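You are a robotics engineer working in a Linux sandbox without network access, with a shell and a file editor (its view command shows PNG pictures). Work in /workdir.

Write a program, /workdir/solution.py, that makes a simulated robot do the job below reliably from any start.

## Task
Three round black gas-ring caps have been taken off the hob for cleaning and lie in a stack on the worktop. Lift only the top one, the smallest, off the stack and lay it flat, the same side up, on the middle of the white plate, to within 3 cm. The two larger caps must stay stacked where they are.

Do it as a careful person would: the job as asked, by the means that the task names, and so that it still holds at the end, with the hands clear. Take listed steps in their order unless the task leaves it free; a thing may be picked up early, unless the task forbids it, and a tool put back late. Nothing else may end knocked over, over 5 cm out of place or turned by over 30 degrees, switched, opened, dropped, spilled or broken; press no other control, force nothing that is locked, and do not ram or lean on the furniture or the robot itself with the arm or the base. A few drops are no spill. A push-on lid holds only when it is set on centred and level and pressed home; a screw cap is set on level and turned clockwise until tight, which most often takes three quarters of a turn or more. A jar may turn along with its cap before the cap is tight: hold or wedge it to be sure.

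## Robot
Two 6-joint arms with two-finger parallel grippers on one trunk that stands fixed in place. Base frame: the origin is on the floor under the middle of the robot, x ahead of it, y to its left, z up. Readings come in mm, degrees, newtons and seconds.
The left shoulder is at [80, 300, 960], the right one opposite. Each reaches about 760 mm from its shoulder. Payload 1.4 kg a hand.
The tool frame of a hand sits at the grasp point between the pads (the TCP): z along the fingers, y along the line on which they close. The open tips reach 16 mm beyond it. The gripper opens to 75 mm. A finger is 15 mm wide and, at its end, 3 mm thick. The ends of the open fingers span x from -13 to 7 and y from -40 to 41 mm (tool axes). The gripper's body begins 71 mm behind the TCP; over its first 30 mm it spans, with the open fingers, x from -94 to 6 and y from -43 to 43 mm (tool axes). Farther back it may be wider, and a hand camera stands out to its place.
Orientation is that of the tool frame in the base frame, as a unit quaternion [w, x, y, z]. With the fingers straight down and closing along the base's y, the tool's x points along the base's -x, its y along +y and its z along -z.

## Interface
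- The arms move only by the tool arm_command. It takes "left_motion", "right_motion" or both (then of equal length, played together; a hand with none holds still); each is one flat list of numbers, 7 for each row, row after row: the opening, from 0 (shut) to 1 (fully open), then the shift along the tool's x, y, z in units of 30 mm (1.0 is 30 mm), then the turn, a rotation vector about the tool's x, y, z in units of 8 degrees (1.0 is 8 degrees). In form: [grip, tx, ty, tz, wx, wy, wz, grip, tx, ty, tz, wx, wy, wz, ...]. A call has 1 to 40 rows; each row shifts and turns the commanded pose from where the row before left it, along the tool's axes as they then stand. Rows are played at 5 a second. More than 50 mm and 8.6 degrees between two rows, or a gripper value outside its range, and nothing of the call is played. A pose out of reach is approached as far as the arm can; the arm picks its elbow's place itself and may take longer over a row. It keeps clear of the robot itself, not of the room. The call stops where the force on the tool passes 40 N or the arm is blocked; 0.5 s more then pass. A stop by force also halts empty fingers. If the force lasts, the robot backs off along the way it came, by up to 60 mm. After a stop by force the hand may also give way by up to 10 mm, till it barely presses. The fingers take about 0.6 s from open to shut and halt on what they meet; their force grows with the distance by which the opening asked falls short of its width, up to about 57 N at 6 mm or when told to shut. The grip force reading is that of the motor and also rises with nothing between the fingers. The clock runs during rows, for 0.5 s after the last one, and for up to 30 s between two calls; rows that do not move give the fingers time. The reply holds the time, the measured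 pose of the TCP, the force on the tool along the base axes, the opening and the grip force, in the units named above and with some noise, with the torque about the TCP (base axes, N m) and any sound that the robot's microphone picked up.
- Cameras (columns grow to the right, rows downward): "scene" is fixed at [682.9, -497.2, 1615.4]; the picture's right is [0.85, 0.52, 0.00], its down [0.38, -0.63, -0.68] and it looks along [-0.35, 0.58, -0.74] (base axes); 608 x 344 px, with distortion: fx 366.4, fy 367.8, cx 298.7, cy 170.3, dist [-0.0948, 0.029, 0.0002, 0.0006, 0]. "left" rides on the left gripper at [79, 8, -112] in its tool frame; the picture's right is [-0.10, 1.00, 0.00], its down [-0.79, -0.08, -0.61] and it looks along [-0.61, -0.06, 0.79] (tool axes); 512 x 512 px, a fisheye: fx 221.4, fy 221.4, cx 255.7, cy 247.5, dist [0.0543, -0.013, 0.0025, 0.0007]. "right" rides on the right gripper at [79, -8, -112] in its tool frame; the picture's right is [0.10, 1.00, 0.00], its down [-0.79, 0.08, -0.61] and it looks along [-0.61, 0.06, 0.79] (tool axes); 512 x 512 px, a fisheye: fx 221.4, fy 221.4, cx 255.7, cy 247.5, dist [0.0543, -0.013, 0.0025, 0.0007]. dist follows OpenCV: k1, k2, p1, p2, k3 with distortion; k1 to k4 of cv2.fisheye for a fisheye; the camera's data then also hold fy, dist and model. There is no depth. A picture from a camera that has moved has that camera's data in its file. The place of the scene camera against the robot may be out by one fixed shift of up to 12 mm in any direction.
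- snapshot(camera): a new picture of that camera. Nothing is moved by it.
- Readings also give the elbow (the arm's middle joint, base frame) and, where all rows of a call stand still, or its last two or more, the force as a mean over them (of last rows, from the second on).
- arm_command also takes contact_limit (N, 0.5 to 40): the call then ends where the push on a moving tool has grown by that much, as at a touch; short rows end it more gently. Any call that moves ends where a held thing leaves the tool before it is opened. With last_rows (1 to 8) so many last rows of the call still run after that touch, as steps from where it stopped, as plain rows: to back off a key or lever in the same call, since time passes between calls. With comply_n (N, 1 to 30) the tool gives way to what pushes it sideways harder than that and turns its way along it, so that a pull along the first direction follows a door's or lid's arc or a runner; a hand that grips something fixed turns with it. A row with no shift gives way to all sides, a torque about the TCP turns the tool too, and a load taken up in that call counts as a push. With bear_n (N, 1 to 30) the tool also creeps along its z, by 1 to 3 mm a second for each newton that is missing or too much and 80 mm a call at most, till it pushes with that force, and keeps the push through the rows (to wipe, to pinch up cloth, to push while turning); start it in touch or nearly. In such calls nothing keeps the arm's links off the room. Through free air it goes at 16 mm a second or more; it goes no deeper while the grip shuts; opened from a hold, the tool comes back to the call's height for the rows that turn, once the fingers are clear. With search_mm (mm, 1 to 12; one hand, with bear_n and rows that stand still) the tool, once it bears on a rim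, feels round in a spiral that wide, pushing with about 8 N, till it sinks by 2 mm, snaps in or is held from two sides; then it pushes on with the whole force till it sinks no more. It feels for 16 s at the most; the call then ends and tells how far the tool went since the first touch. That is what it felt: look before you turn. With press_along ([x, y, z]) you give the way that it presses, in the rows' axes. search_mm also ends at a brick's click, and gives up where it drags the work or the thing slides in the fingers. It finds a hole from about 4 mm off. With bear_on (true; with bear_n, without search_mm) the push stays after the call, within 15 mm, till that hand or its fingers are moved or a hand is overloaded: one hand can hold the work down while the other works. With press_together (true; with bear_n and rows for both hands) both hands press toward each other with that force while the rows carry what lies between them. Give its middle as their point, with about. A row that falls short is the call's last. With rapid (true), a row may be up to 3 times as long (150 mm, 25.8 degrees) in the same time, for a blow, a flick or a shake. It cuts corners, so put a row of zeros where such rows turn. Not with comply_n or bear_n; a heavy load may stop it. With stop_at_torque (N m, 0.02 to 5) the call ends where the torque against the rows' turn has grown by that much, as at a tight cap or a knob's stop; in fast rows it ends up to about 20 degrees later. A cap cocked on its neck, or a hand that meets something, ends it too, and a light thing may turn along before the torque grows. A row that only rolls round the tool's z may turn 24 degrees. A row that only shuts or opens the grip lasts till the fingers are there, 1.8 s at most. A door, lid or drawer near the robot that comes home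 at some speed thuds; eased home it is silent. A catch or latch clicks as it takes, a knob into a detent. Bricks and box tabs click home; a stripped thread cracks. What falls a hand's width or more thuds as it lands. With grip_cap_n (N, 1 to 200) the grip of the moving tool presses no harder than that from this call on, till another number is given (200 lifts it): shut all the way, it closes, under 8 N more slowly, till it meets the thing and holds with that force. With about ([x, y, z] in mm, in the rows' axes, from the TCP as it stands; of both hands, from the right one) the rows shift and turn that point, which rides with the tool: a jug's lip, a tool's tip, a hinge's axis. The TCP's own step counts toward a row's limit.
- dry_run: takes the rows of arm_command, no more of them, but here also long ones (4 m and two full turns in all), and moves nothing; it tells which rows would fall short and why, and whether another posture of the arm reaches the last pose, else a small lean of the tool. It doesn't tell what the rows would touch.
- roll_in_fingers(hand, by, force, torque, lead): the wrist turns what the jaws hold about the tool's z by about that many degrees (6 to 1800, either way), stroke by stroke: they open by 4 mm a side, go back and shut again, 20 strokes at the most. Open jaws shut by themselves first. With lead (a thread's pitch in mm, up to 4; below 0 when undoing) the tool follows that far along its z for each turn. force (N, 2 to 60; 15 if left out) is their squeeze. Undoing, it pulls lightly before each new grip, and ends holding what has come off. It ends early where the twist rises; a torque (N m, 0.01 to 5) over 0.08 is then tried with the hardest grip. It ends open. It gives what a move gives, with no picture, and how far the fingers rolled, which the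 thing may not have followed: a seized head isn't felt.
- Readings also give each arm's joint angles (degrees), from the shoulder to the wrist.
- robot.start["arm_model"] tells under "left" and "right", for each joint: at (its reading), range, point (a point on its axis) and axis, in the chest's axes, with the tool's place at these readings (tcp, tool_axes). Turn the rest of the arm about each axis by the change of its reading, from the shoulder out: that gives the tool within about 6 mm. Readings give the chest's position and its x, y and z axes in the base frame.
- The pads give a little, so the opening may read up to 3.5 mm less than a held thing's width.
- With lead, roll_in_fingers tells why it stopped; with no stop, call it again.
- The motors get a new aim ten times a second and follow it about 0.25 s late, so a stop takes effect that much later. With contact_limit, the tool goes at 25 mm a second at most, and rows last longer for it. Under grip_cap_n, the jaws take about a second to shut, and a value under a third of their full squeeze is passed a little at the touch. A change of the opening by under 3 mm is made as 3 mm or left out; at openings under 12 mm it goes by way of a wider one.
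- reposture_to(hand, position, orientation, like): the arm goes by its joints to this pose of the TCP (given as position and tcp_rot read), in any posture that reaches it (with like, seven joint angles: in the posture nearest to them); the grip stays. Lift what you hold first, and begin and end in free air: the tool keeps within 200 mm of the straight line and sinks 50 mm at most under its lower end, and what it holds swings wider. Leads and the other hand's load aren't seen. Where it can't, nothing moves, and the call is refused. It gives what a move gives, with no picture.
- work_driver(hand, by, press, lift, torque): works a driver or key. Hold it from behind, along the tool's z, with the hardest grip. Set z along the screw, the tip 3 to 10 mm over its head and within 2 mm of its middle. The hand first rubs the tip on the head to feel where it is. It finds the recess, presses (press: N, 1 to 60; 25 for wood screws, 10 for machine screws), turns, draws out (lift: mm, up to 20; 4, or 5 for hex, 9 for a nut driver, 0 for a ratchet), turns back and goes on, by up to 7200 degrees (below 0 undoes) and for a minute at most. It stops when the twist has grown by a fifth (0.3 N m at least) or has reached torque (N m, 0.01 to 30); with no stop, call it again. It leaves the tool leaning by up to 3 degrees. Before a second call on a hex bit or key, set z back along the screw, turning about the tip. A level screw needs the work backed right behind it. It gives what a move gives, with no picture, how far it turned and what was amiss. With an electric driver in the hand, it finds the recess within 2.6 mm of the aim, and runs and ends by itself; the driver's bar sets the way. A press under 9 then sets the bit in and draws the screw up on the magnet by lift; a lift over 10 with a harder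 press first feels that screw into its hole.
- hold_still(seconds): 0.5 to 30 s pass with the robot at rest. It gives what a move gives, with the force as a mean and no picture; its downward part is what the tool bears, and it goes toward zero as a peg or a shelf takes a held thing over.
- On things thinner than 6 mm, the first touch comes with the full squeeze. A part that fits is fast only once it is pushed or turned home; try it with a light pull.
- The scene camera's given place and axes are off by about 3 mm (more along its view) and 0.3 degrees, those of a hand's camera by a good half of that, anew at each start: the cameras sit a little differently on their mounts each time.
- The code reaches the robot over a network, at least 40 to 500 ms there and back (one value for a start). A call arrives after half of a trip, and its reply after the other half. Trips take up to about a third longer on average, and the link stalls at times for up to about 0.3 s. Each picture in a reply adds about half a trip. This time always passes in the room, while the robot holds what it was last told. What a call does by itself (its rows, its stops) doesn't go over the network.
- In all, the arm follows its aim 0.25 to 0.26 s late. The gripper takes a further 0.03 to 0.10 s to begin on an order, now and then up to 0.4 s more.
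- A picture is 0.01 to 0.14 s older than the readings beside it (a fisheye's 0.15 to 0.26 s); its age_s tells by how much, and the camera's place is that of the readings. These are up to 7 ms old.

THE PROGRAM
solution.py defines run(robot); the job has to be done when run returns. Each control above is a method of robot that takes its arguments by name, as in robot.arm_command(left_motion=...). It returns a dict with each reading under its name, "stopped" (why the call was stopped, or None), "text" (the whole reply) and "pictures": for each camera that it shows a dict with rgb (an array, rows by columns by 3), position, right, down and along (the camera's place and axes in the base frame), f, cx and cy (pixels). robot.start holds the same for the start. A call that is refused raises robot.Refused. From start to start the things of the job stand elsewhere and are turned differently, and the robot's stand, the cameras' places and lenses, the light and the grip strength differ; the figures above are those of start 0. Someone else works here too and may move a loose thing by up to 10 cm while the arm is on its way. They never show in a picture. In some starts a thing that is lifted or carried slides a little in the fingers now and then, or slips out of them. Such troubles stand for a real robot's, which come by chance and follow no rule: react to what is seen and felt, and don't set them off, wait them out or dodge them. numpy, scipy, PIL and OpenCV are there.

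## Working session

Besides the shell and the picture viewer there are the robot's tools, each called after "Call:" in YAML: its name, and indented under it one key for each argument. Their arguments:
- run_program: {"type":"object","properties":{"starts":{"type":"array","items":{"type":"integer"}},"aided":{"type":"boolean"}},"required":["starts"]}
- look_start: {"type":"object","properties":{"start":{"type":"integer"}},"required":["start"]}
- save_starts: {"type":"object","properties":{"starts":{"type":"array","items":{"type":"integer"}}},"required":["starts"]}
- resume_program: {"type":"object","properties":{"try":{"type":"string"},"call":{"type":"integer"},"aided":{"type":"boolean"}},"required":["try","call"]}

Start 0 reads:
time_s: 0.0
left_position: [302.9, 299.2, 889.1]
left_tcp_rot: [-0.006, 0.002, 1.0, -0.003]
left_contact_force: [-0.5, -0.6, -0.4]
left_moment: [0.0, 0.02, 0.0]
left_gripper_width: 75.0
left_grip_force: 0.0
left_joint angles: [-0.1, 7.7, 0.0, 117.7, 55.3, 89.6, -0.2]
left_elbow: [115.0, 299.9, 1222.0]
right_position: [305.6, -300.4, 884.5]
right_tcp_rot: [0.0, 0.0, 1.0, 0.003]
right_contact_force: [-0.5, -0.4, 0.5]
right_moment: [0.02, 0.01, 0.05]
right_gripper_width: 75.0
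right_grip_force: 0.1
right_joint angles: [-0.3, 8.0, 0.0, 118.4, 53.7, 89.7, -0.3]
right_elbow: [116.9, -300.1, 1221.0]
chest position: [0.1, -0.0, 960.1]
chest axes: [[1.0, 0.0, 0.0], [0.0, 1.0, 0.0], [0.0, 0.0, 1.0]]
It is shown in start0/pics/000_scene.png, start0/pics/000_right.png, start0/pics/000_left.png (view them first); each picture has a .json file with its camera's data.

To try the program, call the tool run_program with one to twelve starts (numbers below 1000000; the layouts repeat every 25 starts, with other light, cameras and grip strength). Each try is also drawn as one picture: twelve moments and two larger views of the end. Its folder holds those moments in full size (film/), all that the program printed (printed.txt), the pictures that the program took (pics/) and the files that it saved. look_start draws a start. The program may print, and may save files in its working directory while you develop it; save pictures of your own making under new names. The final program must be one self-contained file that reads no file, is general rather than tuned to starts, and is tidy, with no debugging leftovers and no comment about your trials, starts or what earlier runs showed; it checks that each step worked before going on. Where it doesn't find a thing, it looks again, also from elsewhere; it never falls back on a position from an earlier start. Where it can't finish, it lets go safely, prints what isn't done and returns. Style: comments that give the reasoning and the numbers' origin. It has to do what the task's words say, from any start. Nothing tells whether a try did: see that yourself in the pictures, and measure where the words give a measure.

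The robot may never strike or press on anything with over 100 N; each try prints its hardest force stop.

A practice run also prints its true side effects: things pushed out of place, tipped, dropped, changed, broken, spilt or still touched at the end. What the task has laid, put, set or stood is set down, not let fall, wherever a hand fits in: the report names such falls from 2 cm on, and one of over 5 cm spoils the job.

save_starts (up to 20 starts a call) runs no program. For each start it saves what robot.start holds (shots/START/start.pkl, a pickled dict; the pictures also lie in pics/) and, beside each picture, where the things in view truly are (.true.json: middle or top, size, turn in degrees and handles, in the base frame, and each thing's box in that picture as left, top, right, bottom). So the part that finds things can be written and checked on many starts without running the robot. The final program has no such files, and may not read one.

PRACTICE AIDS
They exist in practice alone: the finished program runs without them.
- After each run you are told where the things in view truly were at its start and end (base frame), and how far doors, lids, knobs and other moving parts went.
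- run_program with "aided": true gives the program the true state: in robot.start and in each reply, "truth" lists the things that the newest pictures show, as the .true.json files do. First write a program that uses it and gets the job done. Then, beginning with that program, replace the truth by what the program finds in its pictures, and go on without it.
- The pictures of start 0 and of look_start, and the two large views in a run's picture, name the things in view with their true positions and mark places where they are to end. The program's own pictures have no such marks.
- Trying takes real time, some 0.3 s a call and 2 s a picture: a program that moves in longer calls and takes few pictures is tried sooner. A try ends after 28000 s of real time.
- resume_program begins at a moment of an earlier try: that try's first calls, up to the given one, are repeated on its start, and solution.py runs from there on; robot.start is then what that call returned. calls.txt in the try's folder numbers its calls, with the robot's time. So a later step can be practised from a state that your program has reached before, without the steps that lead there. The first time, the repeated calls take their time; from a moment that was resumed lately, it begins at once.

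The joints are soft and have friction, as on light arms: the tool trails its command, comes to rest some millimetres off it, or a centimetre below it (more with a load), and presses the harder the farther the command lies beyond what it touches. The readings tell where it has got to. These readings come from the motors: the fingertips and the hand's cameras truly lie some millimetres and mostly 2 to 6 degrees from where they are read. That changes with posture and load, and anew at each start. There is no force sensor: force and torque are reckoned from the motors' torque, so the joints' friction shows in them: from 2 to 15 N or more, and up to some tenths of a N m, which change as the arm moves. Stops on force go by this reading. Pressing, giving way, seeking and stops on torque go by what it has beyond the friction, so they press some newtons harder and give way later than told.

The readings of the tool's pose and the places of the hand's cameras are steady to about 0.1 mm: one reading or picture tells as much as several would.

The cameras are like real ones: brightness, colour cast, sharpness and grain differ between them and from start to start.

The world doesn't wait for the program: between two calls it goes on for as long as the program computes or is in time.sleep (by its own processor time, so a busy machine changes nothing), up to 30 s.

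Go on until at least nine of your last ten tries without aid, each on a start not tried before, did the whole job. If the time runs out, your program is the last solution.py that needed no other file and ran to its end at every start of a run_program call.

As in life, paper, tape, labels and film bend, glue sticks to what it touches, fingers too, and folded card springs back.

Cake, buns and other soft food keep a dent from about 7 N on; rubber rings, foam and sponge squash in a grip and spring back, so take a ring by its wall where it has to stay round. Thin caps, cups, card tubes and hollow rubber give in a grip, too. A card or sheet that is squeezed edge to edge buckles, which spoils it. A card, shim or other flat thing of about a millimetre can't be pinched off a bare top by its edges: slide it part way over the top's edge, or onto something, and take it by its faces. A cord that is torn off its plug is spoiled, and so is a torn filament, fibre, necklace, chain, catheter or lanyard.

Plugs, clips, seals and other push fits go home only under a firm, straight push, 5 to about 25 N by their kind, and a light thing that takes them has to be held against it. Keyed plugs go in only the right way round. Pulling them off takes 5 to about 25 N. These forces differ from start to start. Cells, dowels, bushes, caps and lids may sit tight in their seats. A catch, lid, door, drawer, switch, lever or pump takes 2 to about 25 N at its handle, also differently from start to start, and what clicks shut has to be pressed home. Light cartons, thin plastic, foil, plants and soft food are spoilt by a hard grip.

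```bash
cd /workdir; ls -laR . | head -50; cat start0/pics/*.json; nproc; python3 -c "import cv2, scipy, numpy; print(cv2.__version__, scipy.__version__, numpy.__version__)"
```

```text
.:
total 16
drwxr-xr-x  4 agent agent 4096 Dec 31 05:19 .
drwxr-xr-x 22 root  root  4096 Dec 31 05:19 ..
drwxr-xr-x  2 agent agent 4096 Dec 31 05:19 pics
drwxr-xr-x  3 agent agent 4096 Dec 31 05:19 start0

./pics:
total 8
drwxr-xr-x 2 agent agent 4096 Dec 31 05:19 .
drwxr-xr-x 4 agent agent 4096 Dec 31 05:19 ..

./start0:
total 12
drwxr-xr-x 3 agent agent 4096 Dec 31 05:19 .
drwxr-xr-x 4 agent agent 4096 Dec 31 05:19 ..
drwxr-xr-x 2 agent agent 4096 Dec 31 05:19 pics

./start0/pics:
total 988
drwxr-xr-x 2 agent agent   4096 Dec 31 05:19 .
drwxr-xr-x 3 agent agent   4096 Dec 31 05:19 ..
-rw-r--r-- 1 agent agent    270 Jan  1  1970 000_left.json
-rw-r--r-- 1 agent agent 317237 Jan  1  1970 000_left.png
-rw-r--r-- 1 agent agent    271 Jan  1  1970 000_right.json
-rw-r--r-- 1 agent agent 315537 Jan  1  1970 000_right.png
-rw-r--r-- 1 agent agent    272 Jan  1  1970 000_scene.json
-rw-r--r-- 1 agent agent 349080 Jan  1  1970 000_scene.png
{"position": [224.9, 308.7, 1002.1], "right": [0.1003, 0.9949, -0.01], "down": [0.7939, -0.074, 0.6036], "along": [0.5997, -0.0685, -0.7973], "f": 221.4, "cx": 255.7, "cy": 247.5, "fy": 221.4, "dist": [0.0543, -0.013, 0.0025, 0.0007], "model": "fisheye", "age_s": 0.186}{"position": [226.5, -308.4, 997.0], "right": [-0.0979, 0.9952, 0.0045], "down": [0.7863, 0.0745, 0.6132], "along": [0.6099, 0.0635, -0.7899], "f": 221.4, "cx": 255.7, "cy": 247.5, "fy": 221.4, "dist": [0.0543, -0.013, 0.0025, 0.0007], "model": "fisheye", "age_s": 0.185}{"position": [682.9, -497.2, 1615.4], "right": [0.853, 0.5219, 0.0], "down": [0.3837, -0.6271, -0.6779], "along": [-0.3538, 0.5782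, -0.7352], "f": 366.4, "cx": 298.7, "cy": 170.3, "fy": 367.8, "dist": [-0.0948, 0.029, 0.0002, 0.0006, 0], "model": "radial", "age_s": 0.086}2
4.12.0 1.16.1 2.3.5
```

View /workdir/start0/pics/000_scene.png

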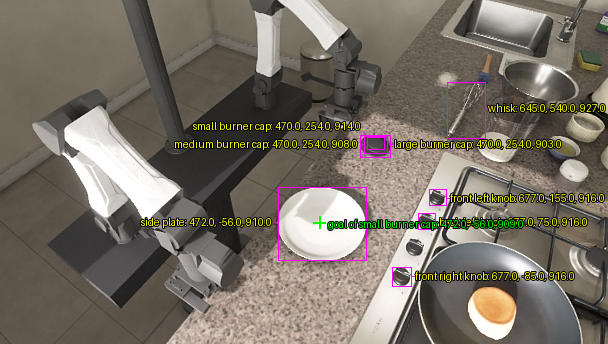

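View /workdir/start0/pics/000_right.png

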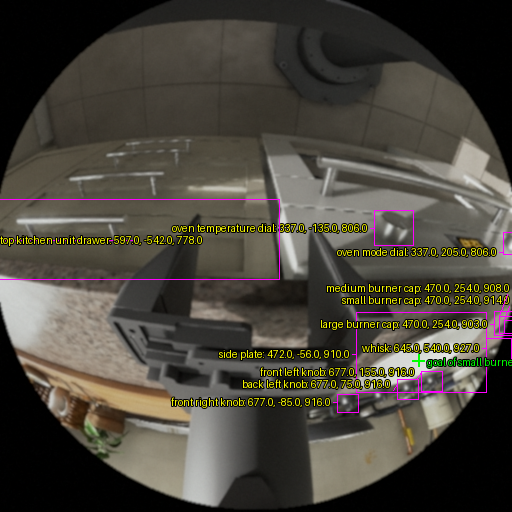

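View /workdir/start0/pics/000_left.png

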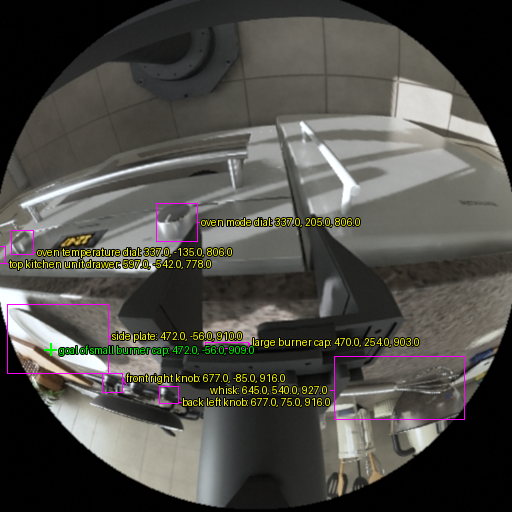

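Call:
save_starts:
  starts: [0,1,2,3,4,5,6,7,8,9,10,11,12,13,14,15,16,17,18,19]

```text
shots/0: start.pkl, pics/000_scene.true.json, pics/000_right.true.json, pics/000_left.true.json
shots/1: start.pkl, pics/000_scene.true.json, pics/000_right.true.json, pics/000_left.true.json
shots/2: start.pkl, pics/000_scene.true.json, pics/000_right.true.json, pics/000_left.true.json
shots/3: start.pkl, pics/000_scene.true.json, pics/000_right.true.json, pics/000_left.true.json
shots/4: start.pkl, pics/000_scene.true.json, pics/000_right.true.json, pics/000_left.true.json
shots/5: start.pkl, pics/000_scene.true.json, pics/000_right.true.json, pics/000_left.true.json
shots/6: start.pkl, pics/000_scene.true.json, pics/000_right.true.json, pics/000_left.true.json
shots/7: start.pkl, pics/000_scene.true.json, pics/000_right.true.json, pics/000_left.true.json
shots/8: start.pkl, pics/000_scene.true.json, pics/000_right.true.json, pics/000_left.true.json
shots/9: start.pkl, pics/000_scene.true.json, pics/000_right.true.json, pics/000_left.true.json
shots/10: start.pkl, pics/000_scene.true.json, pics/000_right.true.json, pics/000_left.true.json
shots/11: start.pkl, pics/000_scene.true.json, pics/000_right.true.json, pics/000_left.true.json
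shots/12: start.pkl, pics/000_scene.true.json, pics/000_right.true.json, pics/000_left.true.json
shots/13: start.pkl, pics/000_scene.true.json, pics/000_right.true.json, pics/000_left.true.json
shots/14: start.pkl, pics/000_scene.true.json, pics/000_right.true.json, pics/000_left.true.json
shots/15: start.pkl, pics/000_scene.true.json, pics/000_right.true.json, pics/000_left.true.json
shots/16: start.pkl, pics/000_scene.true.json, pics/000_right.true.json, pics/000_left.true.json
shots/17: start.pkl, pics/000_scene.true.json, pics/000_right.true.json, pics/000_left.true.json
shots/18: start.pkl, pics/000_scene.true.json, pics/000_right.true.json, pics/000_left.true.json
shots/19: start.pkl, pics/000_scene.true.json, pics/000_right.true.json, pics/000_left.true.json
```

```bash
cd /workdir; ls -R shots | head -40; cat shots/0/pics/*scene*.true.json
```

```text
shots:
0
1
10
11
12
13
14
15
16
17
18
19
2
3
4
5
6
7
8
9

shots/0:
pics
start.pkl

shots/0/pics:
000_left.json
000_left.png
000_left.true.json
000_right.json
000_right.png
000_right.true.json
000_scene.json
000_scene.png
000_scene.true.json

shots/1:
pics
start.pkl
{"time_s": 0.0, "things": [{"name": "small burner cap", "centre": [470.0, 254.0, 914.0], "size": [47.0, 47.0, 6.0], "yaw": -90.0, "tilt": 0, "foot_top_z": [911.0, 916.0], "box": [367, 137, 384, 149]}, {"name": "side plate", "centre": [472.0, -56.0, 910.0], "size": [200.0, 197.0, 20.0], "yaw": -32.0, "tilt": 0, "foot_top_z": [900.0, 920.0], "box": [278, 187, 366, 260]}, {"name": "oven mode dial", "centre": [337.0, 205.0, 806.0], "handles": [[334.0, 205.0, 806.0]], "moves": "turns", "axis": [1.0, 0.0, 0.0], "pivot": [348.0, 205.0, 806.0], "now": 0.0, "shut_open": [0.0, 270.0]}, {"name": "large burner cap", "centre": [470.0, 254.0, 903.0], "size": [85.0, 85.0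, 6.0], "yaw": -90.0, "tilt": 0, "foot_top_z": [900.0, 905.0], "box": [360, 135, 390, 157]}, {"name": "medium burner cap", "centre": [470.0, 254.0, 908.0], "size": [63.0, 63.0, 6.0], "yaw": -90.0, "tilt": 0, "foot_top_z": [905.0, 911.0], "box": [364, 136, 387, 153]}, {"name": "oven temperature dial", "centre": [337.0, -135.0, 806.0], "handles": [[334.0, -135.0, 806.0]], "moves": "turns", "axis": [1.0, 0.0, 0.0], "pivot": [348.0, -135.0, 806.0], "now": 0.0, "shut_open": [0.0, 260.0]}, {"name": "top kitchen unit drawer", "centre": [597.0, -542.0, 778.0], "handles": [[352.0, -542.0, 796.0]], "moves": "slides", "axis": [-1.0, 0.0, 0.0], "now": 0.0, "shut_open": [0.0, 475.0]}, {"name": "front left knob", "centre": [677.0, 155.0, 916.0], "handles": [[677.0, 155.0, 923.0]], "moves": "turns", "axis": [0.0, 0.0, 1.0], "pivot": [677.0, 155.0, 906.0], "now": 0.0, "shut_open": [0.0, 160.0], "box": [429, 189, 446, 205]}, {"name": "whisk", "centre": [645.0, 540.0, 927.0], "size": [289.0, 56.0, 53.0], "yaw": 86.0, "tilt": 0, "foot_top_z": [900.0, 953.0], "handles": [[641.0, 460.0, 914.0]], "box": [447, 82, 485, 138]}, {"name": "front right knob", "centre": [677.0, -85.0, 916.0], "handles": [[677.0, -85.0, 923.0]], "moves": "turns", "axis": [0.0, 0.0, 1.0], "pivot": [677.0, -85.0, 906.0], "now": 0.0, "shut_open": [0.0, 160.0], "box": [392, 267, 411, 286]}, {"name": "back left knob", "centre": [677.0, 75.0, 916.0], "handles": [[677.0, 75.0, 923.0]], "moves": "turns", "axis": [0.0, 0.0, 1.0], "pivot": [677.0, 75.0, 906.0], "now": 0.0, "shut_open": [0.0, 160.0], "box": [418, 213, 435, 229]}]}
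```

Call:
save_starts:
  starts: [20,21,22,23,24,25,26,27,28,29,30,31,32,33,34,35,36,37,38,39]

```text
shots/20: start.pkl, pics/000_scene.true.json, pics/000_right.true.json, pics/000_left.true.json
shots/21: start.pkl, pics/000_scene.true.json, pics/000_right.true.json, pics/000_left.true.json
shots/22: start.pkl, pics/000_scene.true.json, pics/000_right.true.json, pics/000_left.true.json
shots/23: start.pkl, pics/000_scene.true.json, pics/000_right.true.json, pics/000_left.true.json
shots/24: start.pkl, pics/000_scene.true.json, pics/000_right.true.json, pics/000_left.true.json
shots/25: start.pkl, pics/000_scene.true.json, pics/000_right.true.json, pics/000_left.true.json
shots/26: start.pkl, pics/000_scene.true.json, pics/000_right.true.json, pics/000_left.true.json
shots/27: start.pkl, pics/000_scene.true.json, pics/000_right.true.json, pics/000_left.true.json
shots/28: start.pkl, pics/000_scene.true.json, pics/000_right.true.json, pics/000_left.true.json
shots/29: start.pkl, pics/000_scene.true.json, pics/000_right.true.json, pics/000_left.true.json
shots/30: start.pkl, pics/000_scene.true.json, pics/000_right.true.json, pics/000_left.true.json
shots/31: start.pkl, pics/000_scene.true.json, pics/000_right.true.json, pics/000_left.true.json
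shots/32: start.pkl, pics/000_scene.true.json, pics/000_right.true.json, pics/000_left.true.json
shots/33: start.pkl, pics/000_scene.true.json, pics/000_right.true.json, pics/000_left.true.json
shots/34: start.pkl, pics/000_scene.true.json, pics/000_right.true.json, pics/000_left.true.json
shots/35: start.pkl, pics/000_scene.true.json, pics/000_right.true.json, pics/000_left.true.json
shots/36: start.pkl, pics/000_scene.true.json, pics/000_right.true.json, pics/000_left.true.json
shots/37: start.pkl, pics/000_scene.true.json, pics/000_right.true.json, pics/000_left.true.json
shots/38: start.pkl, pics/000_scene.true.json, pics/000_right.true.json, pics/000_left.true.json
shots/39: start.pkl, pics/000_scene.true.json, pics/000_right.true.json, pics/000_left.true.json
```

```bash
cd /workdir; mkdir -p dev; cat > dev/list.py <<'E'
import json,pickle,glob,sys
import numpy as np
for s in range(40):
    th={}
    for c in ['left','right','scene']:
        for t in json.load(open(f'shots/{s}/pics/000_{c}.true.json'))['things']: th[t['name']]=t
    st=pickle.load(open(f'shots/{s}/start.pkl','rb'))
    sc=st['pictures']['scene']
    print(s,[ (th[n]['centre'],th[n]['size'],th[n]['foot_top_z']) if n in th else None for n in ['small burner cap','side plate']],[(th[n]['centre'],th[n]['size']) for n in ['medium burner cap','large burner cap'] if n in th])
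    print('    cam',sc['position'],sc['along'],sc['f'],sc['rgb'].shape, st['left_position'],st['right_position'], st['chest position'] if 'chest position' in st else '')
    print('    ',[(n,th[n]['centre']) for n in th if 'moves' not in th[n] and 'burner' not in n and 'plate' not in n])
st.pop('pictures')
print(st)
E
python3 dev/list.py
```

```text
0 [([470.0, 254.0, 914.0], [47.0, 47.0, 6.0], [911.0, 916.0]), ([472.0, -56.0, 910.0], [200.0, 197.0, 20.0], [900.0, 920.0])] [([470.0, 254.0, 908.0], [63.0, 63.0, 6.0]), ([470.0, 254.0, 903.0], [85.0, 85.0, 6.0])]
    cam [ 682.9 -497.2 1615.4] [-0.3538  0.5782 -0.7352] 366.4 (344, 608, 3) [302.9, 299.2, 889.1] [305.6, -300.4, 884.5] [0.1, -0.0, 960.1]
     [('whisk', [645.0, 540.0, 927.0])]
1 [([470.0, -125.0, 914.0], [47.0, 47.0, 6.0], [911.0, 916.0]), ([480.0, -420.0, 910.0], [200.0, 197.0, 20.0], [900.0, 920.0])] [([470.0, -125.0, 908.0], [63.0, 63.0, 6.0]), ([470.0, -125.0, 903.0], [85.0, 85.0, 6.0])]
    cam [ 639.8 -866.3 1506.6] [-0.2591  0.7192 -0.6447] 349.3 (344, 608, 3) [306.3, 298.4, 885.0] [306.2, -298.0, 884.6] [-0.1, -0.1, 959.9]
     [('whisk', [645.0, 490.0, 927.0])]
2 [([474.0, 50.0, 914.0], [47.0, 47.0, 6.0], [911.0, 916.0]), ([503.0, -173.0, 910.0], [200.0, 197.0, 20.0], [900.0, 920.0])] [([474.0, 50.0, 908.0], [63.0, 63.0, 6.0]), ([474.0, 50.0, 903.0], [85.0, 85.0, 6.0])]
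    cam [ 709.2 -631.4 1516.5] [-0.3874  0.6299 -0.6732] 353.2 (344, 608, 3) [306.9, 300.5, 884.9] [306.3, -300.3, 884.2] [-0.1, -0.1, 959.9]
     [('whisk', [695.0, 490.0, 927.0])]
3 [([520.0, 248.0, 914.0], [47.0, 47.0, 6.0], [911.0, 916.0]), ([589.0, -83.0, 910.0], [200.0, 197.0, 20.0], [900.0, 920.0])] [([520.0, 248.0, 908.0], [63.0, 63.0, 6.0]), ([520.0, 248.0, 903.0], [85.0, 85.0, 6.0])]
    cam [ 864.1 -405.3 1657.5] [-0.4445  0.4709 -0.762 ] 360.9 (344, 608, 3) [306.7, 300.2, 885.2] [306.5, -300.2, 884.4] [-0.2, -0.1, 960.0]
     []
4 [([470.0, -57.0, 914.0], [47.0, 47.0, 6.0], [911.0, 916.0]), ([469.0, -387.0, 910.0], [200.0, 197.0, 20.0], [900.0, 920.0])] [([470.0, -57.0, 908.0], [63.0, 63.0, 6.0]), ([470.0, -57.0, 903.0], [85.0, 85.0, 6.0])]
    cam [ 526.   629.5 1551.1] [-0.1652 -0.8412 -0.5149] 432.7 (344, 608, 3) [306.7, 298.0, 885.8] [306.3, -299.7, 884.4] [-0.0, -0.1, 960.0]
     [('whisk', [645.0, 540.0, 927.0])]
5 [([520.0, 158.0, 914.0], [47.0, 47.0, 6.0], [911.0, 916.0]), ([574.0, -203.0, 910.0], [200.0, 197.0, 20.0], [900.0, 920.0])] [([520.0, 158.0, 908.0], [63.0, 63.0, 6.0]), ([520.0, 158.0, 903.0], [85.0, 85.0, 6.0])]
    cam [ 127.1  392.4 1694.5] [ 0.4057 -0.5316 -0.7435] 432.7 (344, 608, 3) [305.5, 297.9, 885.3] [307.9, -300.1, 884.4] [0.1, 0.0, 960.1]
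     [('whisk', [695.0, 440.0, 927.0])]
6 [([520.0, 272.0, 914.0], [47.0, 47.0, 6.0], [911.0, 916.0]), ([573.0, -87.0, 910.0], [200.0, 197.0, 20.0], [900.0, 920.0])] [([520.0, 272.0, 908.0], [63.0, 63.0, 6.0]), ([520.0, 272.0, 903.0], [85.0, 85.0, 6.0])]
    cam [ 710.3 -621.8 1545.6] [-0.3517  0.6811 -0.6422] 366.8 (344, 608, 3) [307.0, 300.0, 885.2] [303.4, -300.5, 884.5] [-0.0, 0.1, 959.9]
     [('whisk', [695.0, 540.0, 927.0])]
7 [([520.0, 34.0, 914.0], [47.0, 47.0, 6.0], [911.0, 916.0]), ([502.0, -184.0, 910.0], [200.0, 197.0, 20.0], [900.0, 920.0])] [([520.0, 34.0, 908.0], [63.0, 63.0, 6.0]), ([520.0, 34.0, 903.0], [85.0, 85.0, 6.0])]
    cam [  89.4  503.  1569.9] [ 0.3336 -0.6163 -0.7134] 326.2 (344, 608, 3) [307.1, 298.2, 885.2] [306.4, -299.8, 884.3] [-0.1, 0.2, 959.8]
     []
8 [([570.0, 177.0, 914.0], [47.0, 47.0, 6.0], [911.0, 916.0]), ([585.0, -17.0, 910.0], [200.0, 197.0, 20.0], [900.0, 920.0])] [([570.0, 177.0, 908.0], [63.0, 63.0, 6.0]), ([570.0, 177.0, 903.0], [85.0, 85.0, 6.0])]
    cam [  82.2 -536.9 1974.9] [ 0.335   0.4441 -0.831 ] 432.7 (344, 608, 3) [396.8, 300.5, 886.2] [394.0, -302.4, 884.1] [-0.0, 0.0, 959.9]
     [('whisk', [745.0, 540.0, 927.0])]
9 [([470.0, -84.0, 914.0], [47.0, 47.0, 6.0], [911.0, 916.0]), ([462.0, -386.0, 910.0], [200.0, 197.0, 20.0], [900.0, 920.0])] [([470.0, -84.0, 908.0], [63.0, 63.0, 6.0]), ([470.0, -84.0, 903.0], [85.0, 85.0, 6.0])]
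    cam [ 440.1  466.7 1746.7] [-0.0716 -0.7047 -0.7059] 432.7 (344, 608, 3) [305.3, 298.1, 887.9] [310.9, -300.0, 887.7] [-0.0, -0.1, 960.0]
     [('whisk', [645.0, 490.0, 927.0])]
10 [([520.0, 68.0, 914.0], [47.0, 47.0, 6.0], [911.0, 916.0]), ([511.0, -134.0, 910.0], [200.0, 197.0, 20.0], [900.0, 920.0])] [([520.0, 68.0, 908.0], [63.0, 63.0, 6.0]), ([520.0, 68.0, 903.0], [85.0, 85.0, 6.0])]
    cam [ 178.8  424.1 1681.9] [ 0.2387 -0.4932 -0.8365] 336.6 (344, 608, 3) [306.8, 299.1, 885.1] [307.9, -299.7, 884.1] [-0.0, -0.0, 960.0]
     [('whisk', [695.0, 440.0, 927.0])]
11 [([570.0, 283.0, 914.0], [47.0, 47.0, 6.0], [911.0, 916.0]), ([545.0, -50.0, 910.0], [200.0, 197.0, 20.0], [900.0, 920.0])] [([570.0, 283.0, 908.0], [63.0, 63.0, 6.0]), ([570.0, 283.0, 903.0], [85.0, 85.0, 6.0])]
    cam [1090.   342.2 1439.3] [-0.7539 -0.3863 -0.5315] 432.7 (344, 608, 3) [397.3, 297.7, 886.8] [398.4, -300.3, 885.9] [-0.1, -0.0, 960.2]
     [('whisk', [745.0, 540.0, 927.0])]
12 [([520.0, 88.0, 914.0], [47.0, 47.0, 6.0], [911.0, 916.0]), ([508.0, -77.0, 910.0], [200.0, 197.0, 20.0], [900.0, 920.0])] [([520.0, 88.0, 908.0], [63.0, 63.0, 6.0]), ([520.0, 88.0, 903.0], [85.0, 85.0, 6.0])]
    cam [ 392.4 -470.5 1699.8] [ 0.0434  0.5753 -0.8168] 432.7 (344, 608, 3) [304.4, 299.8, 884.8] [305.5, -298.1, 884.3] [0.0, -0.1, 960.0]
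     []
13 [([520.0, 237.0, 914.0], [47.0, 47.0, 6.0], [911.0, 916.0]), ([562.0, -33.0, 910.0], [200.0, 197.0, 20.0], [900.0, 920.0])] [([520.0, 237.0, 908.0], [63.0, 63.0, 6.0]), ([520.0, 237.0, 903.0], [85.0, 85.0, 6.0])]
    cam [1049.   426.5 1477.9] [-0.6929 -0.4764 -0.5412] 432.7 (344, 608, 3) [306.1, 299.8, 885.1] [306.2, -300.1, 884.6] [-0.1, 0.1, 959.9]
     [('whisk', [695.0, 540.0, 927.0])]
14 [([470.0, -56.0, 914.0], [47.0, 47.0, 6.0], [911.0, 916.0]), ([459.0, -358.0, 910.0], [200.0, 197.0, 20.0], [900.0, 920.0])] [([470.0, -56.0, 908.0], [63.0, 63.0, 6.0]), ([470.0, -56.0, 903.0], [85.0, 85.0, 6.0])]
    cam [ 155.4 -822.  2013.6] [ 0.2233  0.5265 -0.8203] 432.7 (344, 608, 3) [306.7, 302.1, 885.0] [299.1, -243.9, 884.3] [0.0, -0.0, 959.9]
     [('whisk', [645.0, 540.0, 927.0])]
15 [([520.0, 9.0, 914.0], [47.0, 47.0, 6.0], [911.0, 916.0]), ([519.0, -176.0, 910.0], [200.0, 197.0, 20.0], [900.0, 920.0])] [([520.0, 9.0, 908.0], [63.0, 63.0, 6.0]), ([520.0, 9.0, 903.0], [85.0, 85.0, 6.0])]
    cam [1026.7 -320.1 1530.5] [-0.6989  0.2795 -0.6583] 404.0 (344, 608, 3) [303.3, 302.8, 890.7] [307.6, -300.1, 884.5] [-0.0, 0.1, 960.1]
     []
16 [([520.0, 139.0, 914.0], [47.0, 47.0, 6.0], [911.0, 916.0]), ([556.0, -116.0, 910.0], [200.0, 197.0, 20.0], [900.0, 920.0])] [([520.0, 139.0, 908.0], [63.0, 63.0, 6.0]), ([520.0, 139.0, 903.0], [85.0, 85.0, 6.0])]
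    cam [ 171.7  523.2 1603.3] [ 0.291  -0.5917 -0.7518] 336.1 (344, 608, 3) [302.3, 298.2, 887.7] [307.1, -302.7, 884.3] [-0.1, 0.1, 960.1]
     [('whisk', [695.0, 490.0, 927.0])]
17 [([470.0, 203.0, 914.0], [47.0, 47.0, 6.0], [911.0, 916.0]), ([458.0, -50.0, 910.0], [200.0, 197.0, 20.0], [900.0, 920.0])] [([470.0, 203.0, 908.0], [63.0, 63.0, 6.0]), ([470.0, 203.0, 903.0], [85.0, 85.0, 6.0])]
    cam [ 490.9 -548.6 1618.5] [-0.1556  0.6679 -0.7278] 397.9 (344, 608, 3) [305.6, 302.5, 884.9] [306.3, -300.6, 884.5] [0.1, -0.1, 960.0]
     [('whisk', [645.0, 490.0, 927.0])]
18 [([559.0, 100.0, 914.0], [47.0, 47.0, 6.0], [911.0, 916.0]), ([514.0, -212.0, 910.0], [200.0, 197.0, 20.0], [900.0, 920.0])] [([559.0, 100.0, 908.0], [63.0, 63.0, 6.0]), ([559.0, 100.0, 903.0], [85.0, 85.0, 6.0])]
    cam [1089.8  239.6 1519.3] [-0.7205 -0.3917 -0.5723] 432.7 (344, 608, 3) [306.3, 297.4, 884.5] [307.0, -298.9, 884.2] [0.0, -0.0, 959.9]
     [('whisk', [695.0, 540.0, 927.0])]
19 [([470.0, -26.0, 914.0], [47.0, 47.0, 6.0], [911.0, 916.0]), ([523.0, -206.0, 910.0], [200.0, 197.0, 20.0], [900.0, 920.0])] [([470.0, -26.0, 908.0], [63.0, 63.0, 6.0]), ([470.0, -26.0, 903.0], [85.0, 85.0, 6.0])]
    cam [ 162.4  618.9 1527.4] [ 0.2198 -0.7296 -0.6476] 336.4 (344, 608, 3) [302.8, 301.3, 890.2] [306.6, -300.0, 883.9] [0.1, -0.1, 960.0]
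     [('whisk', [645.0, 540.0, 927.0])]
20 [([520.0, 182.0, 914.0], [47.0, 47.0, 6.0], [911.0, 916.0]), ([552.0, -99.0, 910.0], [200.0, 197.0, 20.0], [900.0, 920.0])] [([520.0, 182.0, 908.0], [63.0, 63.0, 6.0]), ([520.0, 182.0, 903.0], [85.0, 85.0, 6.0])]
    cam [  57.1 -504.1 1545.3] [ 0.4697  0.5578 -0.6842] 334.7 (344, 608, 3) [305.5, 302.0, 885.1] [306.1, -301.1, 884.4] [-0.1, 0.0, 960.0]
     [('whisk', [695.0, 540.0, 927.0])]
21 [([520.0, 73.0, 914.0], [47.0, 47.0, 6.0], [911.0, 916.0]), ([520.0, -129.0, 910.0], [200.0, 197.0, 20.0], [900.0, 920.0])] [([520.0, 73.0, 908.0], [63.0, 63.0, 6.0]), ([520.0, 73.0, 903.0], [85.0, 85.0, 6.0])]
    cam [ 535.1 -604.  1594.4] [-0.1246  0.666  -0.7354] 400.5 (344, 608, 3) [306.8, 302.4, 884.9] [307.4, -302.4, 884.6] [-0.0, -0.2, 959.9]
     [('whisk', [695.0, 440.0, 927.0])]
22 [([470.0, 249.0, 914.0], [47.0, 47.0, 6.0], [911.0, 916.0]), ([485.0, -78.0, 910.0], [200.0, 197.0, 20.0], [900.0, 920.0])] [([470.0, 249.0, 908.0], [63.0, 63.0, 6.0]), ([470.0, 249.0, 903.0], [85.0, 85.0, 6.0])]
    cam [ 721.6  604.3 1486.5] [-0.4005 -0.6941 -0.5981] 430.5 (344, 608, 3) [306.1, 301.5, 885.4] [306.7, -300.2, 884.3] [0.1, 0.1, 960.3]
     [('whisk', [645.0, 590.0, 927.0])]
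23 [([570.0, 173.0, 914.0], [47.0, 47.0, 6.0], [911.0, 916.0]), ([637.0, -23.0, 910.0], [200.0, 197.0, 20.0], [900.0, 920.0])] [([570.0, 173.0, 908.0], [63.0, 63.0, 6.0]), ([570.0, 173.0, 903.0], [85.0, 85.0, 6.0])]
    cam [1122.1 -800.2 1672.5] [-0.5405  0.6215 -0.5671] 432.7 (344, 608, 3) [398.3, 301.8, 885.9] [397.9, -300.6, 884.5] [0.1, 0.0, 960.0]
     [('whisk', [745.0, 540.0, 927.0])]
24 [([520.0, 204.0, 914.0], [47.0, 47.0, 6.0], [911.0, 916.0]), ([561.0, -3.0, 910.0], [200.0, 197.0, 20.0], [900.0, 920.0])] [([520.0, 204.0, 908.0], [63.0, 63.0, 6.0]), ([520.0, 204.0, 903.0], [85.0, 85.0, 6.0])]
    cam [ 676.9 -505.1 1661.4] [-0.2725  0.6113 -0.743 ] 432.7 (344, 608, 3) [305.5, 300.8, 884.8] [306.6, -300.3, 884.3] [0.1, -0.2, 960.0]
     [('whisk', [695.0, 490.0, 927.0])]
25 [([470.0, 254.0, 914.0], [47.0, 47.0, 6.0], [911.0, 916.0]), ([472.0, -56.0, 910.0], [200.0, 197.0, 20.0], [900.0, 920.0])] [([470.0, 254.0, 908.0], [63.0, 63.0, 6.0]), ([470.0, 254.0, 903.0], [85.0, 85.0, 6.0])]
    cam [ 490.5 -460.5 1698.2] [-0.1518  0.5647 -0.8112] 365.8 (344, 608, 3) [303.4, 299.3, 890.8] [305.7, -300.3, 884.2] [0.2, -0.0, 959.9]
     [('whisk', [645.0, 540.0, 927.0])]
26 [([470.0, -125.0, 914.0], [47.0, 47.0, 6.0], [911.0, 916.0]), ([480.0, -420.0, 910.0], [200.0, 197.0, 20.0], [900.0, 920.0])] [([470.0, -125.0, 908.0], [63.0, 63.0, 6.0]), ([470.0, -125.0, 903.0], [85.0, 85.0, 6.0])]
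    cam [  725.5 -1034.6  1849.2] [-0.2531  0.6474 -0.7189] 432.7 (344, 608, 3) [306.6, 298.3, 885.3] [306.2, -298.2, 884.5] [-0.1, -0.1, 960.0]
     [('whisk', [645.0, 490.0, 927.0])]
27 [([474.0, 50.0, 914.0], [47.0, 47.0, 6.0], [911.0, 916.0]), ([503.0, -173.0, 910.0], [200.0, 197.0, 20.0], [900.0, 920.0])] [([474.0, 50.0, 908.0], [63.0, 63.0, 6.0]), ([474.0, 50.0, 903.0], [85.0, 85.0, 6.0])]
    cam [  77.5 -388.4 1692.4] [ 0.4503  0.4142 -0.791 ] 432.7 (344, 608, 3) [306.8, 299.8, 884.7] [305.4, -299.4, 883.8] [-0.2, 0.0, 960.0]
     [('whisk', [695.0, 490.0, 927.0])]
28 [([520.0, 248.0, 914.0], [47.0, 47.0, 6.0], [911.0, 916.0]), ([589.0, -83.0, 910.0], [200.0, 197.0, 20.0], [900.0, 920.0])] [([520.0, 248.0, 908.0], [63.0, 63.0, 6.0]), ([520.0, 248.0, 903.0], [85.0, 85.0, 6.0])]
    cam [ 266.9 -579.  1596.8] [ 0.2727  0.7345 -0.6214] 432.7 (344, 608, 3) [306.8, 302.1, 885.4] [306.2, -300.7, 884.5] [0.1, -0.2, 960.1]
     []
29 [([470.0, -57.0, 914.0], [47.0, 47.0, 6.0], [911.0, 916.0]), ([469.0, -387.0, 910.0], [200.0, 197.0, 20.0], [900.0, 920.0])] [([470.0, -57.0, 908.0], [63.0, 63.0, 6.0]), ([470.0, -57.0, 903.0], [85.0, 85.0, 6.0])]
    cam [ 579.8  523.6 1670. ] [-0.22   -0.737  -0.6391] 432.7 (344, 608, 3) [306.7, 299.9, 886.1] [306.7, -300.2, 884.4] [0.1, 0.3, 960.0]
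     [('whisk', [645.0, 540.0, 927.0])]
30 [([520.0, 158.0, 914.0], [47.0, 47.0, 6.0], [911.0, 916.0]), ([574.0, -203.0, 910.0], [200.0, 197.0, 20.0], [900.0, 920.0])] [([520.0, 158.0, 908.0], [63.0, 63.0, 6.0]), ([520.0, 158.0, 903.0], [85.0, 85.0, 6.0])]
    cam [ 946.5 -922.4 1701.2] [-0.4062  0.6854 -0.6043] 432.7 (344, 608, 3) [306.0, 300.6, 885.8] [307.4, -300.0, 884.6] [-0.0, 0.2, 960.2]
     [('whisk', [695.0, 440.0, 927.0])]
31 [([520.0, 272.0, 914.0], [47.0, 47.0, 6.0], [911.0, 916.0]), ([573.0, -87.0, 910.0], [200.0, 197.0, 20.0], [900.0, 920.0])] [([520.0, 272.0, 908.0], [63.0, 63.0, 6.0]), ([520.0, 272.0, 903.0], [85.0, 85.0, 6.0])]
    cam [ 348.9 -509.  1686.2] [ 0.1792  0.6565 -0.7328] 429.1 (344, 608, 3) [306.8, 297.9, 885.3] [303.1, -300.3, 884.8] [-0.1, -0.0, 960.0]
     [('whisk', [695.0, 540.0, 927.0])]
32 [([520.0, 34.0, 914.0], [47.0, 47.0, 6.0], [911.0, 916.0]), ([502.0, -184.0, 910.0], [200.0, 197.0, 20.0], [900.0, 920.0])] [([520.0, 34.0, 908.0], [63.0, 63.0, 6.0]), ([520.0, 34.0, 903.0], [85.0, 85.0, 6.0])]
    cam [ 147.5 -444.1 1655.5] [ 0.3479  0.4491 -0.823 ] 368.6 (344, 608, 3) [307.0, 300.7, 885.1] [306.1, -299.8, 884.0] [-0.1, -0.1, 960.0]
     []
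33 [([570.0, 177.0, 914.0], [47.0, 47.0, 6.0], [911.0, 916.0]), ([585.0, -17.0, 910.0], [200.0, 197.0, 20.0], [900.0, 920.0])] [([570.0, 177.0, 908.0], [63.0, 63.0, 6.0]), ([570.0, 177.0, 903.0], [85.0, 85.0, 6.0])]
    cam [ 248.8 -492.4 1625.9] [ 0.2806  0.5678 -0.7738] 327.6 (344, 608, 3) [396.3, 299.2, 885.2] [394.1, -301.7, 884.6] [0.0, 0.1, 960.1]
     [('whisk', [745.0, 540.0, 927.0])]
34 [([470.0, -84.0, 914.0], [47.0, 47.0, 6.0], [911.0, 916.0]), ([462.0, -386.0, 910.0], [200.0, 197.0, 20.0], [900.0, 920.0])] [([470.0, -84.0, 908.0], [63.0, 63.0, 6.0]), ([470.0, -84.0, 903.0], [85.0, 85.0, 6.0])]
    cam [ 742.9  382.4 1735.3] [-0.3707 -0.6032 -0.7062] 432.7 (344, 608, 3) [305.2, 298.3, 888.1] [310.5, -300.1, 887.5] [0.1, 0.0, 960.1]
     [('whisk', [645.0, 490.0, 927.0])]
35 [([520.0, 68.0, 914.0], [47.0, 47.0, 6.0], [911.0, 916.0]), ([511.0, -134.0, 910.0], [200.0, 197.0, 20.0], [900.0, 920.0])] [([520.0, 68.0, 908.0], [63.0, 63.0, 6.0]), ([520.0, 68.0, 903.0], [85.0, 85.0, 6.0])]
    cam [ 155.4  371.2 1703.2] [ 0.3339 -0.5459 -0.7684] 432.7 (344, 608, 3) [306.7, 297.9, 886.5] [308.2, -300.2, 884.6] [0.2, 0.1, 960.2]
     [('whisk', [695.0, 440.0, 927.0])]
36 [([570.0, 283.0, 914.0], [47.0, 47.0, 6.0], [911.0, 916.0]), ([545.0, -50.0, 910.0], [200.0, 197.0, 20.0], [900.0, 920.0])] [([570.0, 283.0, 908.0], [63.0, 63.0, 6.0]), ([570.0, 283.0, 903.0], [85.0, 85.0, 6.0])]
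    cam [ 188.5 -723.8 1881.6] [ 0.2529  0.6168 -0.7454] 432.3 (344, 608, 3) [397.5, 301.2, 886.0] [397.9, -299.1, 885.0] [-0.1, 0.1, 960.1]
     [('whisk', [745.0, 540.0, 927.0])]
37 [([520.0, 88.0, 914.0], [47.0, 47.0, 6.0], [911.0, 916.0]), ([508.0, -77.0, 910.0], [200.0, 197.0, 20.0], [900.0, 920.0])] [([520.0, 88.0, 908.0], [63.0, 63.0, 6.0]), ([520.0, 88.0, 903.0], [85.0, 85.0, 6.0])]
    cam [  13.3 -809.4 1756.4] [ 0.3562  0.6539 -0.6675] 432.7 (344, 608, 3) [304.4, 300.5, 884.7] [304.8, -300.2, 883.9] [-0.1, -0.1, 960.1]
     []
38 [([520.0, 237.0, 914.0], [47.0, 47.0, 6.0], [911.0, 916.0]), ([562.0, -33.0, 910.0], [200.0, 197.0, 20.0], [900.0, 920.0])] [([520.0, 237.0, 908.0], [63.0, 63.0, 6.0]), ([520.0, 237.0, 903.0], [85.0, 85.0, 6.0])]
    cam [1075.7  345.8 1511.3] [-0.7102 -0.4076 -0.5739] 432.7 (344, 608, 3) [306.0, 298.0, 885.1] [306.4, -299.8, 884.9] [-0.1, -0.1, 959.9]
     [('whisk', [695.0, 540.0, 927.0])]
39 [([470.0, -56.0, 914.0], [47.0, 47.0, 6.0], [911.0, 916.0]), ([459.0, -358.0, 910.0], [200.0, 197.0, 20.0], [900.0, 920.0])] [([470.0, -56.0, 908.0], [63.0, 63.0, 6.0]), ([470.0, -56.0, 903.0], [85.0, 85.0, 6.0])]
    cam [ -61.5 -481.7 1692.5] [ 0.5699  0.3953 -0.7203] 432.7 (344, 608, 3) [306.7, 301.8, 885.0] [299.0, -244.0, 884.3] [0.0, -0.1, 960.1]
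     [('whisk', [645.0, 540.0, 927.0])]
{'stopped': None, 'text': 'time_s: 0.0\nleft_position: [306.7, 301.8, 885.0]\nleft_tcp_rot: [0.003, 0.0, 1.0, 0.002]\nleft_contact_force: [-0.4, 0.6, 0.2]\nleft_moment: [-0.01, 0.0, 0.02]\nleft_gripper_width: 74.9\nleft_grip_force: 0.1\nleft_joint angles: [-0.2, 7.9, 0.0, 118.3, 53.6, 90.2, -0.2]\nleft_elbow: [116.2, 299.9, 1221.9]\nright_position: [299.0, -244.0, 884.3]\nright_tcp_rot: [0.0, 0.001, 1.0, 0.003]\nright_contact_force: [-0.4, -0.7, -0.5]\nright_moment: [0.01, 0.03, 0.01]\nright_gripper_width: 74.9\nright_grip_force: 0.0\nright_joint angles: [11.0, 7.7, 0.0, 118.7, 53.5, 89.6, 11.0]\nright_elbow: [114.0, -289.1, 1221.7]\nchest position: [0.0, -0.1, 960.1]\nchest axes: [[1.0, 0.0, 0.0], [0.0, 1.0, 0.0], [0.0, 0.0, 1.0]]', 'time_s': 0.0, 'left_position': [306.7, 301.8, 885.0], 'left_tcp_rot': [0.003, 0.0, 1.0, 0.002], 'left_contact_force': [-0.4, 0.6, 0.2], 'left_moment': [-0.01, 0.0, 0.02], 'left_gripper_width': 74.9, 'left_grip_force': 0.1, 'left_joint angles': [-0.2, 7.9, 0.0, 118.3, 53.6, 90.2, -0.2], 'left_elbow': [116.2, 299.9, 1221.9], 'right_position': [299.0, -244.0, 884.3], 'right_tcp_rot': [0.0, 0.001, 1.0, 0.003], 'right_contact_force': [-0.4, -0.7, -0.5], 'right_moment': [0.01, 0.03, 0.01], 'right_gripper_width': 74.9, 'right_grip_force': 0.0, 'right_joint angles': [11.0, 7.7, 0.0, 118.7, 53.5, 89.6, 11.0], 'right_elbow': [114.0, -289.1, 1221.7], 'chest position': [0.0, -0.1, 960.1], 'chest axes': [[1.0, 0.0, 0.0], [0.0, 1.0, 0.0], [0.0, 0.0, 1.0]], 'arm_model': {'left': {'at': [-0.22, 7.88, 0.0, 118.25, 53.6, 90.23, -0.19], 'range': [[-148.0, 173.0], [-88.0, 118.0], [0.0, 0.0], [2.0, 175.0], [-88.0, 88.0], [2.0, 178.0], [-118.0, 118.0]], 'point': [[60.0, 300.0, -40.9], [80.0, 300.1, 0.0], [80.0, 300.1, 0.0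], [116.2, 300.2, 261.5], [349.5, 301.1, 165.5], [389.3, 301.3, 91.7], [350.0, 301.3, 56.2]], 'axis': [[0.0, 0.0, -1.0], [-0.0039, 1.0, 0.0], [0.0, 0.0, 0.0], [-0.0039, 1.0, 0.0], [-0.0039, 1.0, 0.0], [1.0, 0.0039, 0.0046], [-0.0046, -0.0041, 1.0]], 'slides': [False, False, False, False, False, False, False], 'tcp': [306.5, 301.8, -75.0], 'tool_axes': [[-1.0, -0.0005, -0.0046], [-0.0006, 1.0, 0.0041], [0.0046, 0.0041, -1.0]]}, 'right': {'at': [10.97, 7.68, 0.0, 118.71, 53.49, 89.62, 11.03], 'range': [[-148.0, 173.0], [-88.0, 118.0], [0.0, 0.0], [2.0, 175.0], [-88.0, 88.0], [2.0, 178.0], [-118.0, 118.0]], 'point': [[60.0, -300.0, -40.9], [79.6, -296.2, 0.0], [79.6, -296.2, 0.0], [114.2, -289.5, 261.6], [342.8, -245.1, 164.6], [381.8, -237.6, 90.7], [343.0, -244.9, 55.3]], 'axis': [[0.0, 0.0, 1.0], [-0.1903, 0.9817, 0.0], [0.0, 0.0, 0.0], [-0.1903, 0.9817, 0.0], [-0.1903, 0.9817, 0.0], [-0.9817, -0.1903, -0.0022], [0.0008, 0.007, -1.0]], 'slides': [False, False, False, False, False, False, False], 'tcp': [299.1, -243.9, -75.7], 'tool_axes': [[-1.0, 0.0009, -0.0008], [0.0009, 1.0, 0.007], [0.0008, 0.007, -1.0]]}}}
```

```bash
cd /workdir; cat > dev/mont.py <<'E'
import cv2, numpy as np
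for k in range(0,36,9):
    ims=[cv2.imread(f'shots/{s}/pics/000_scene.png') for s in range(k,k+9)]
    for i,im in enumerate(ims): cv2.putText(im,str(k+i),(5,20),0,0.7,(0,255,255),2)
    cv2.imwrite(f'dev/m{k}.png',np.vstack([np.hstack(ims[i:i+3]) for i in (0,3,6)]))
E
python3 dev/mont.py; python3 -c "
import pickle
st=pickle.load(open('shots/0/start.pkl','rb'))
for c,p in st['pictures'].items(): print(c,{k:(v if k!='rgb' else (v.shape,v.dtype)) for k,v in p.items()})
"
```

```text
scene {'position': array([ 682.9, -497.2, 1615.4]), 'right': array([0.853 , 0.5219, 0.    ]), 'down': array([ 0.3837, -0.6271, -0.6779]), 'along': array([-0.3538,  0.5782, -0.7352]), 'f': 366.4, 'cx': 298.7, 'cy': 170.3, 'fy': 367.8, 'dist': array([-0.0948,  0.029 ,  0.0002,  0.0006,  0.    ]), 'model': 'radial', 'age_s': 0.086, 'rgb': ((344, 608, 3), dtype('uint8'))}
right {'position': array([ 226.5, -308.4,  997. ]), 'right': array([-0.0979,  0.9952,  0.0045]), 'down': array([0.7863, 0.0745, 0.6132]), 'along': array([ 0.6099,  0.0635, -0.7899]), 'f': 221.4, 'cx': 255.7, 'cy': 247.5, 'fy': 221.4, 'dist': array([ 0.0543, -0.013 ,  0.0025,  0.0007]), 'model': 'fisheye', 'age_s': 0.185, 'rgb': ((512, 512, 3), dtype('uint8'))}
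left {'position': array([ 224.9,  308.7, 1002.1]), 'right': array([ 0.1003,  0.9949, -0.01  ]), 'down': array([ 0.7939, -0.074 ,  0.6036]), 'along': array([ 0.5997, -0.0685, -0.7973]), 'f': 221.4, 'cx': 255.7, 'cy': 247.5, 'fy': 221.4, 'dist': array([ 0.0543, -0.013 ,  0.0025,  0.0007]), 'model': 'fisheye', 'age_s': 0.186, 'rgb': ((512, 512, 3), dtype('uint8'))}
```

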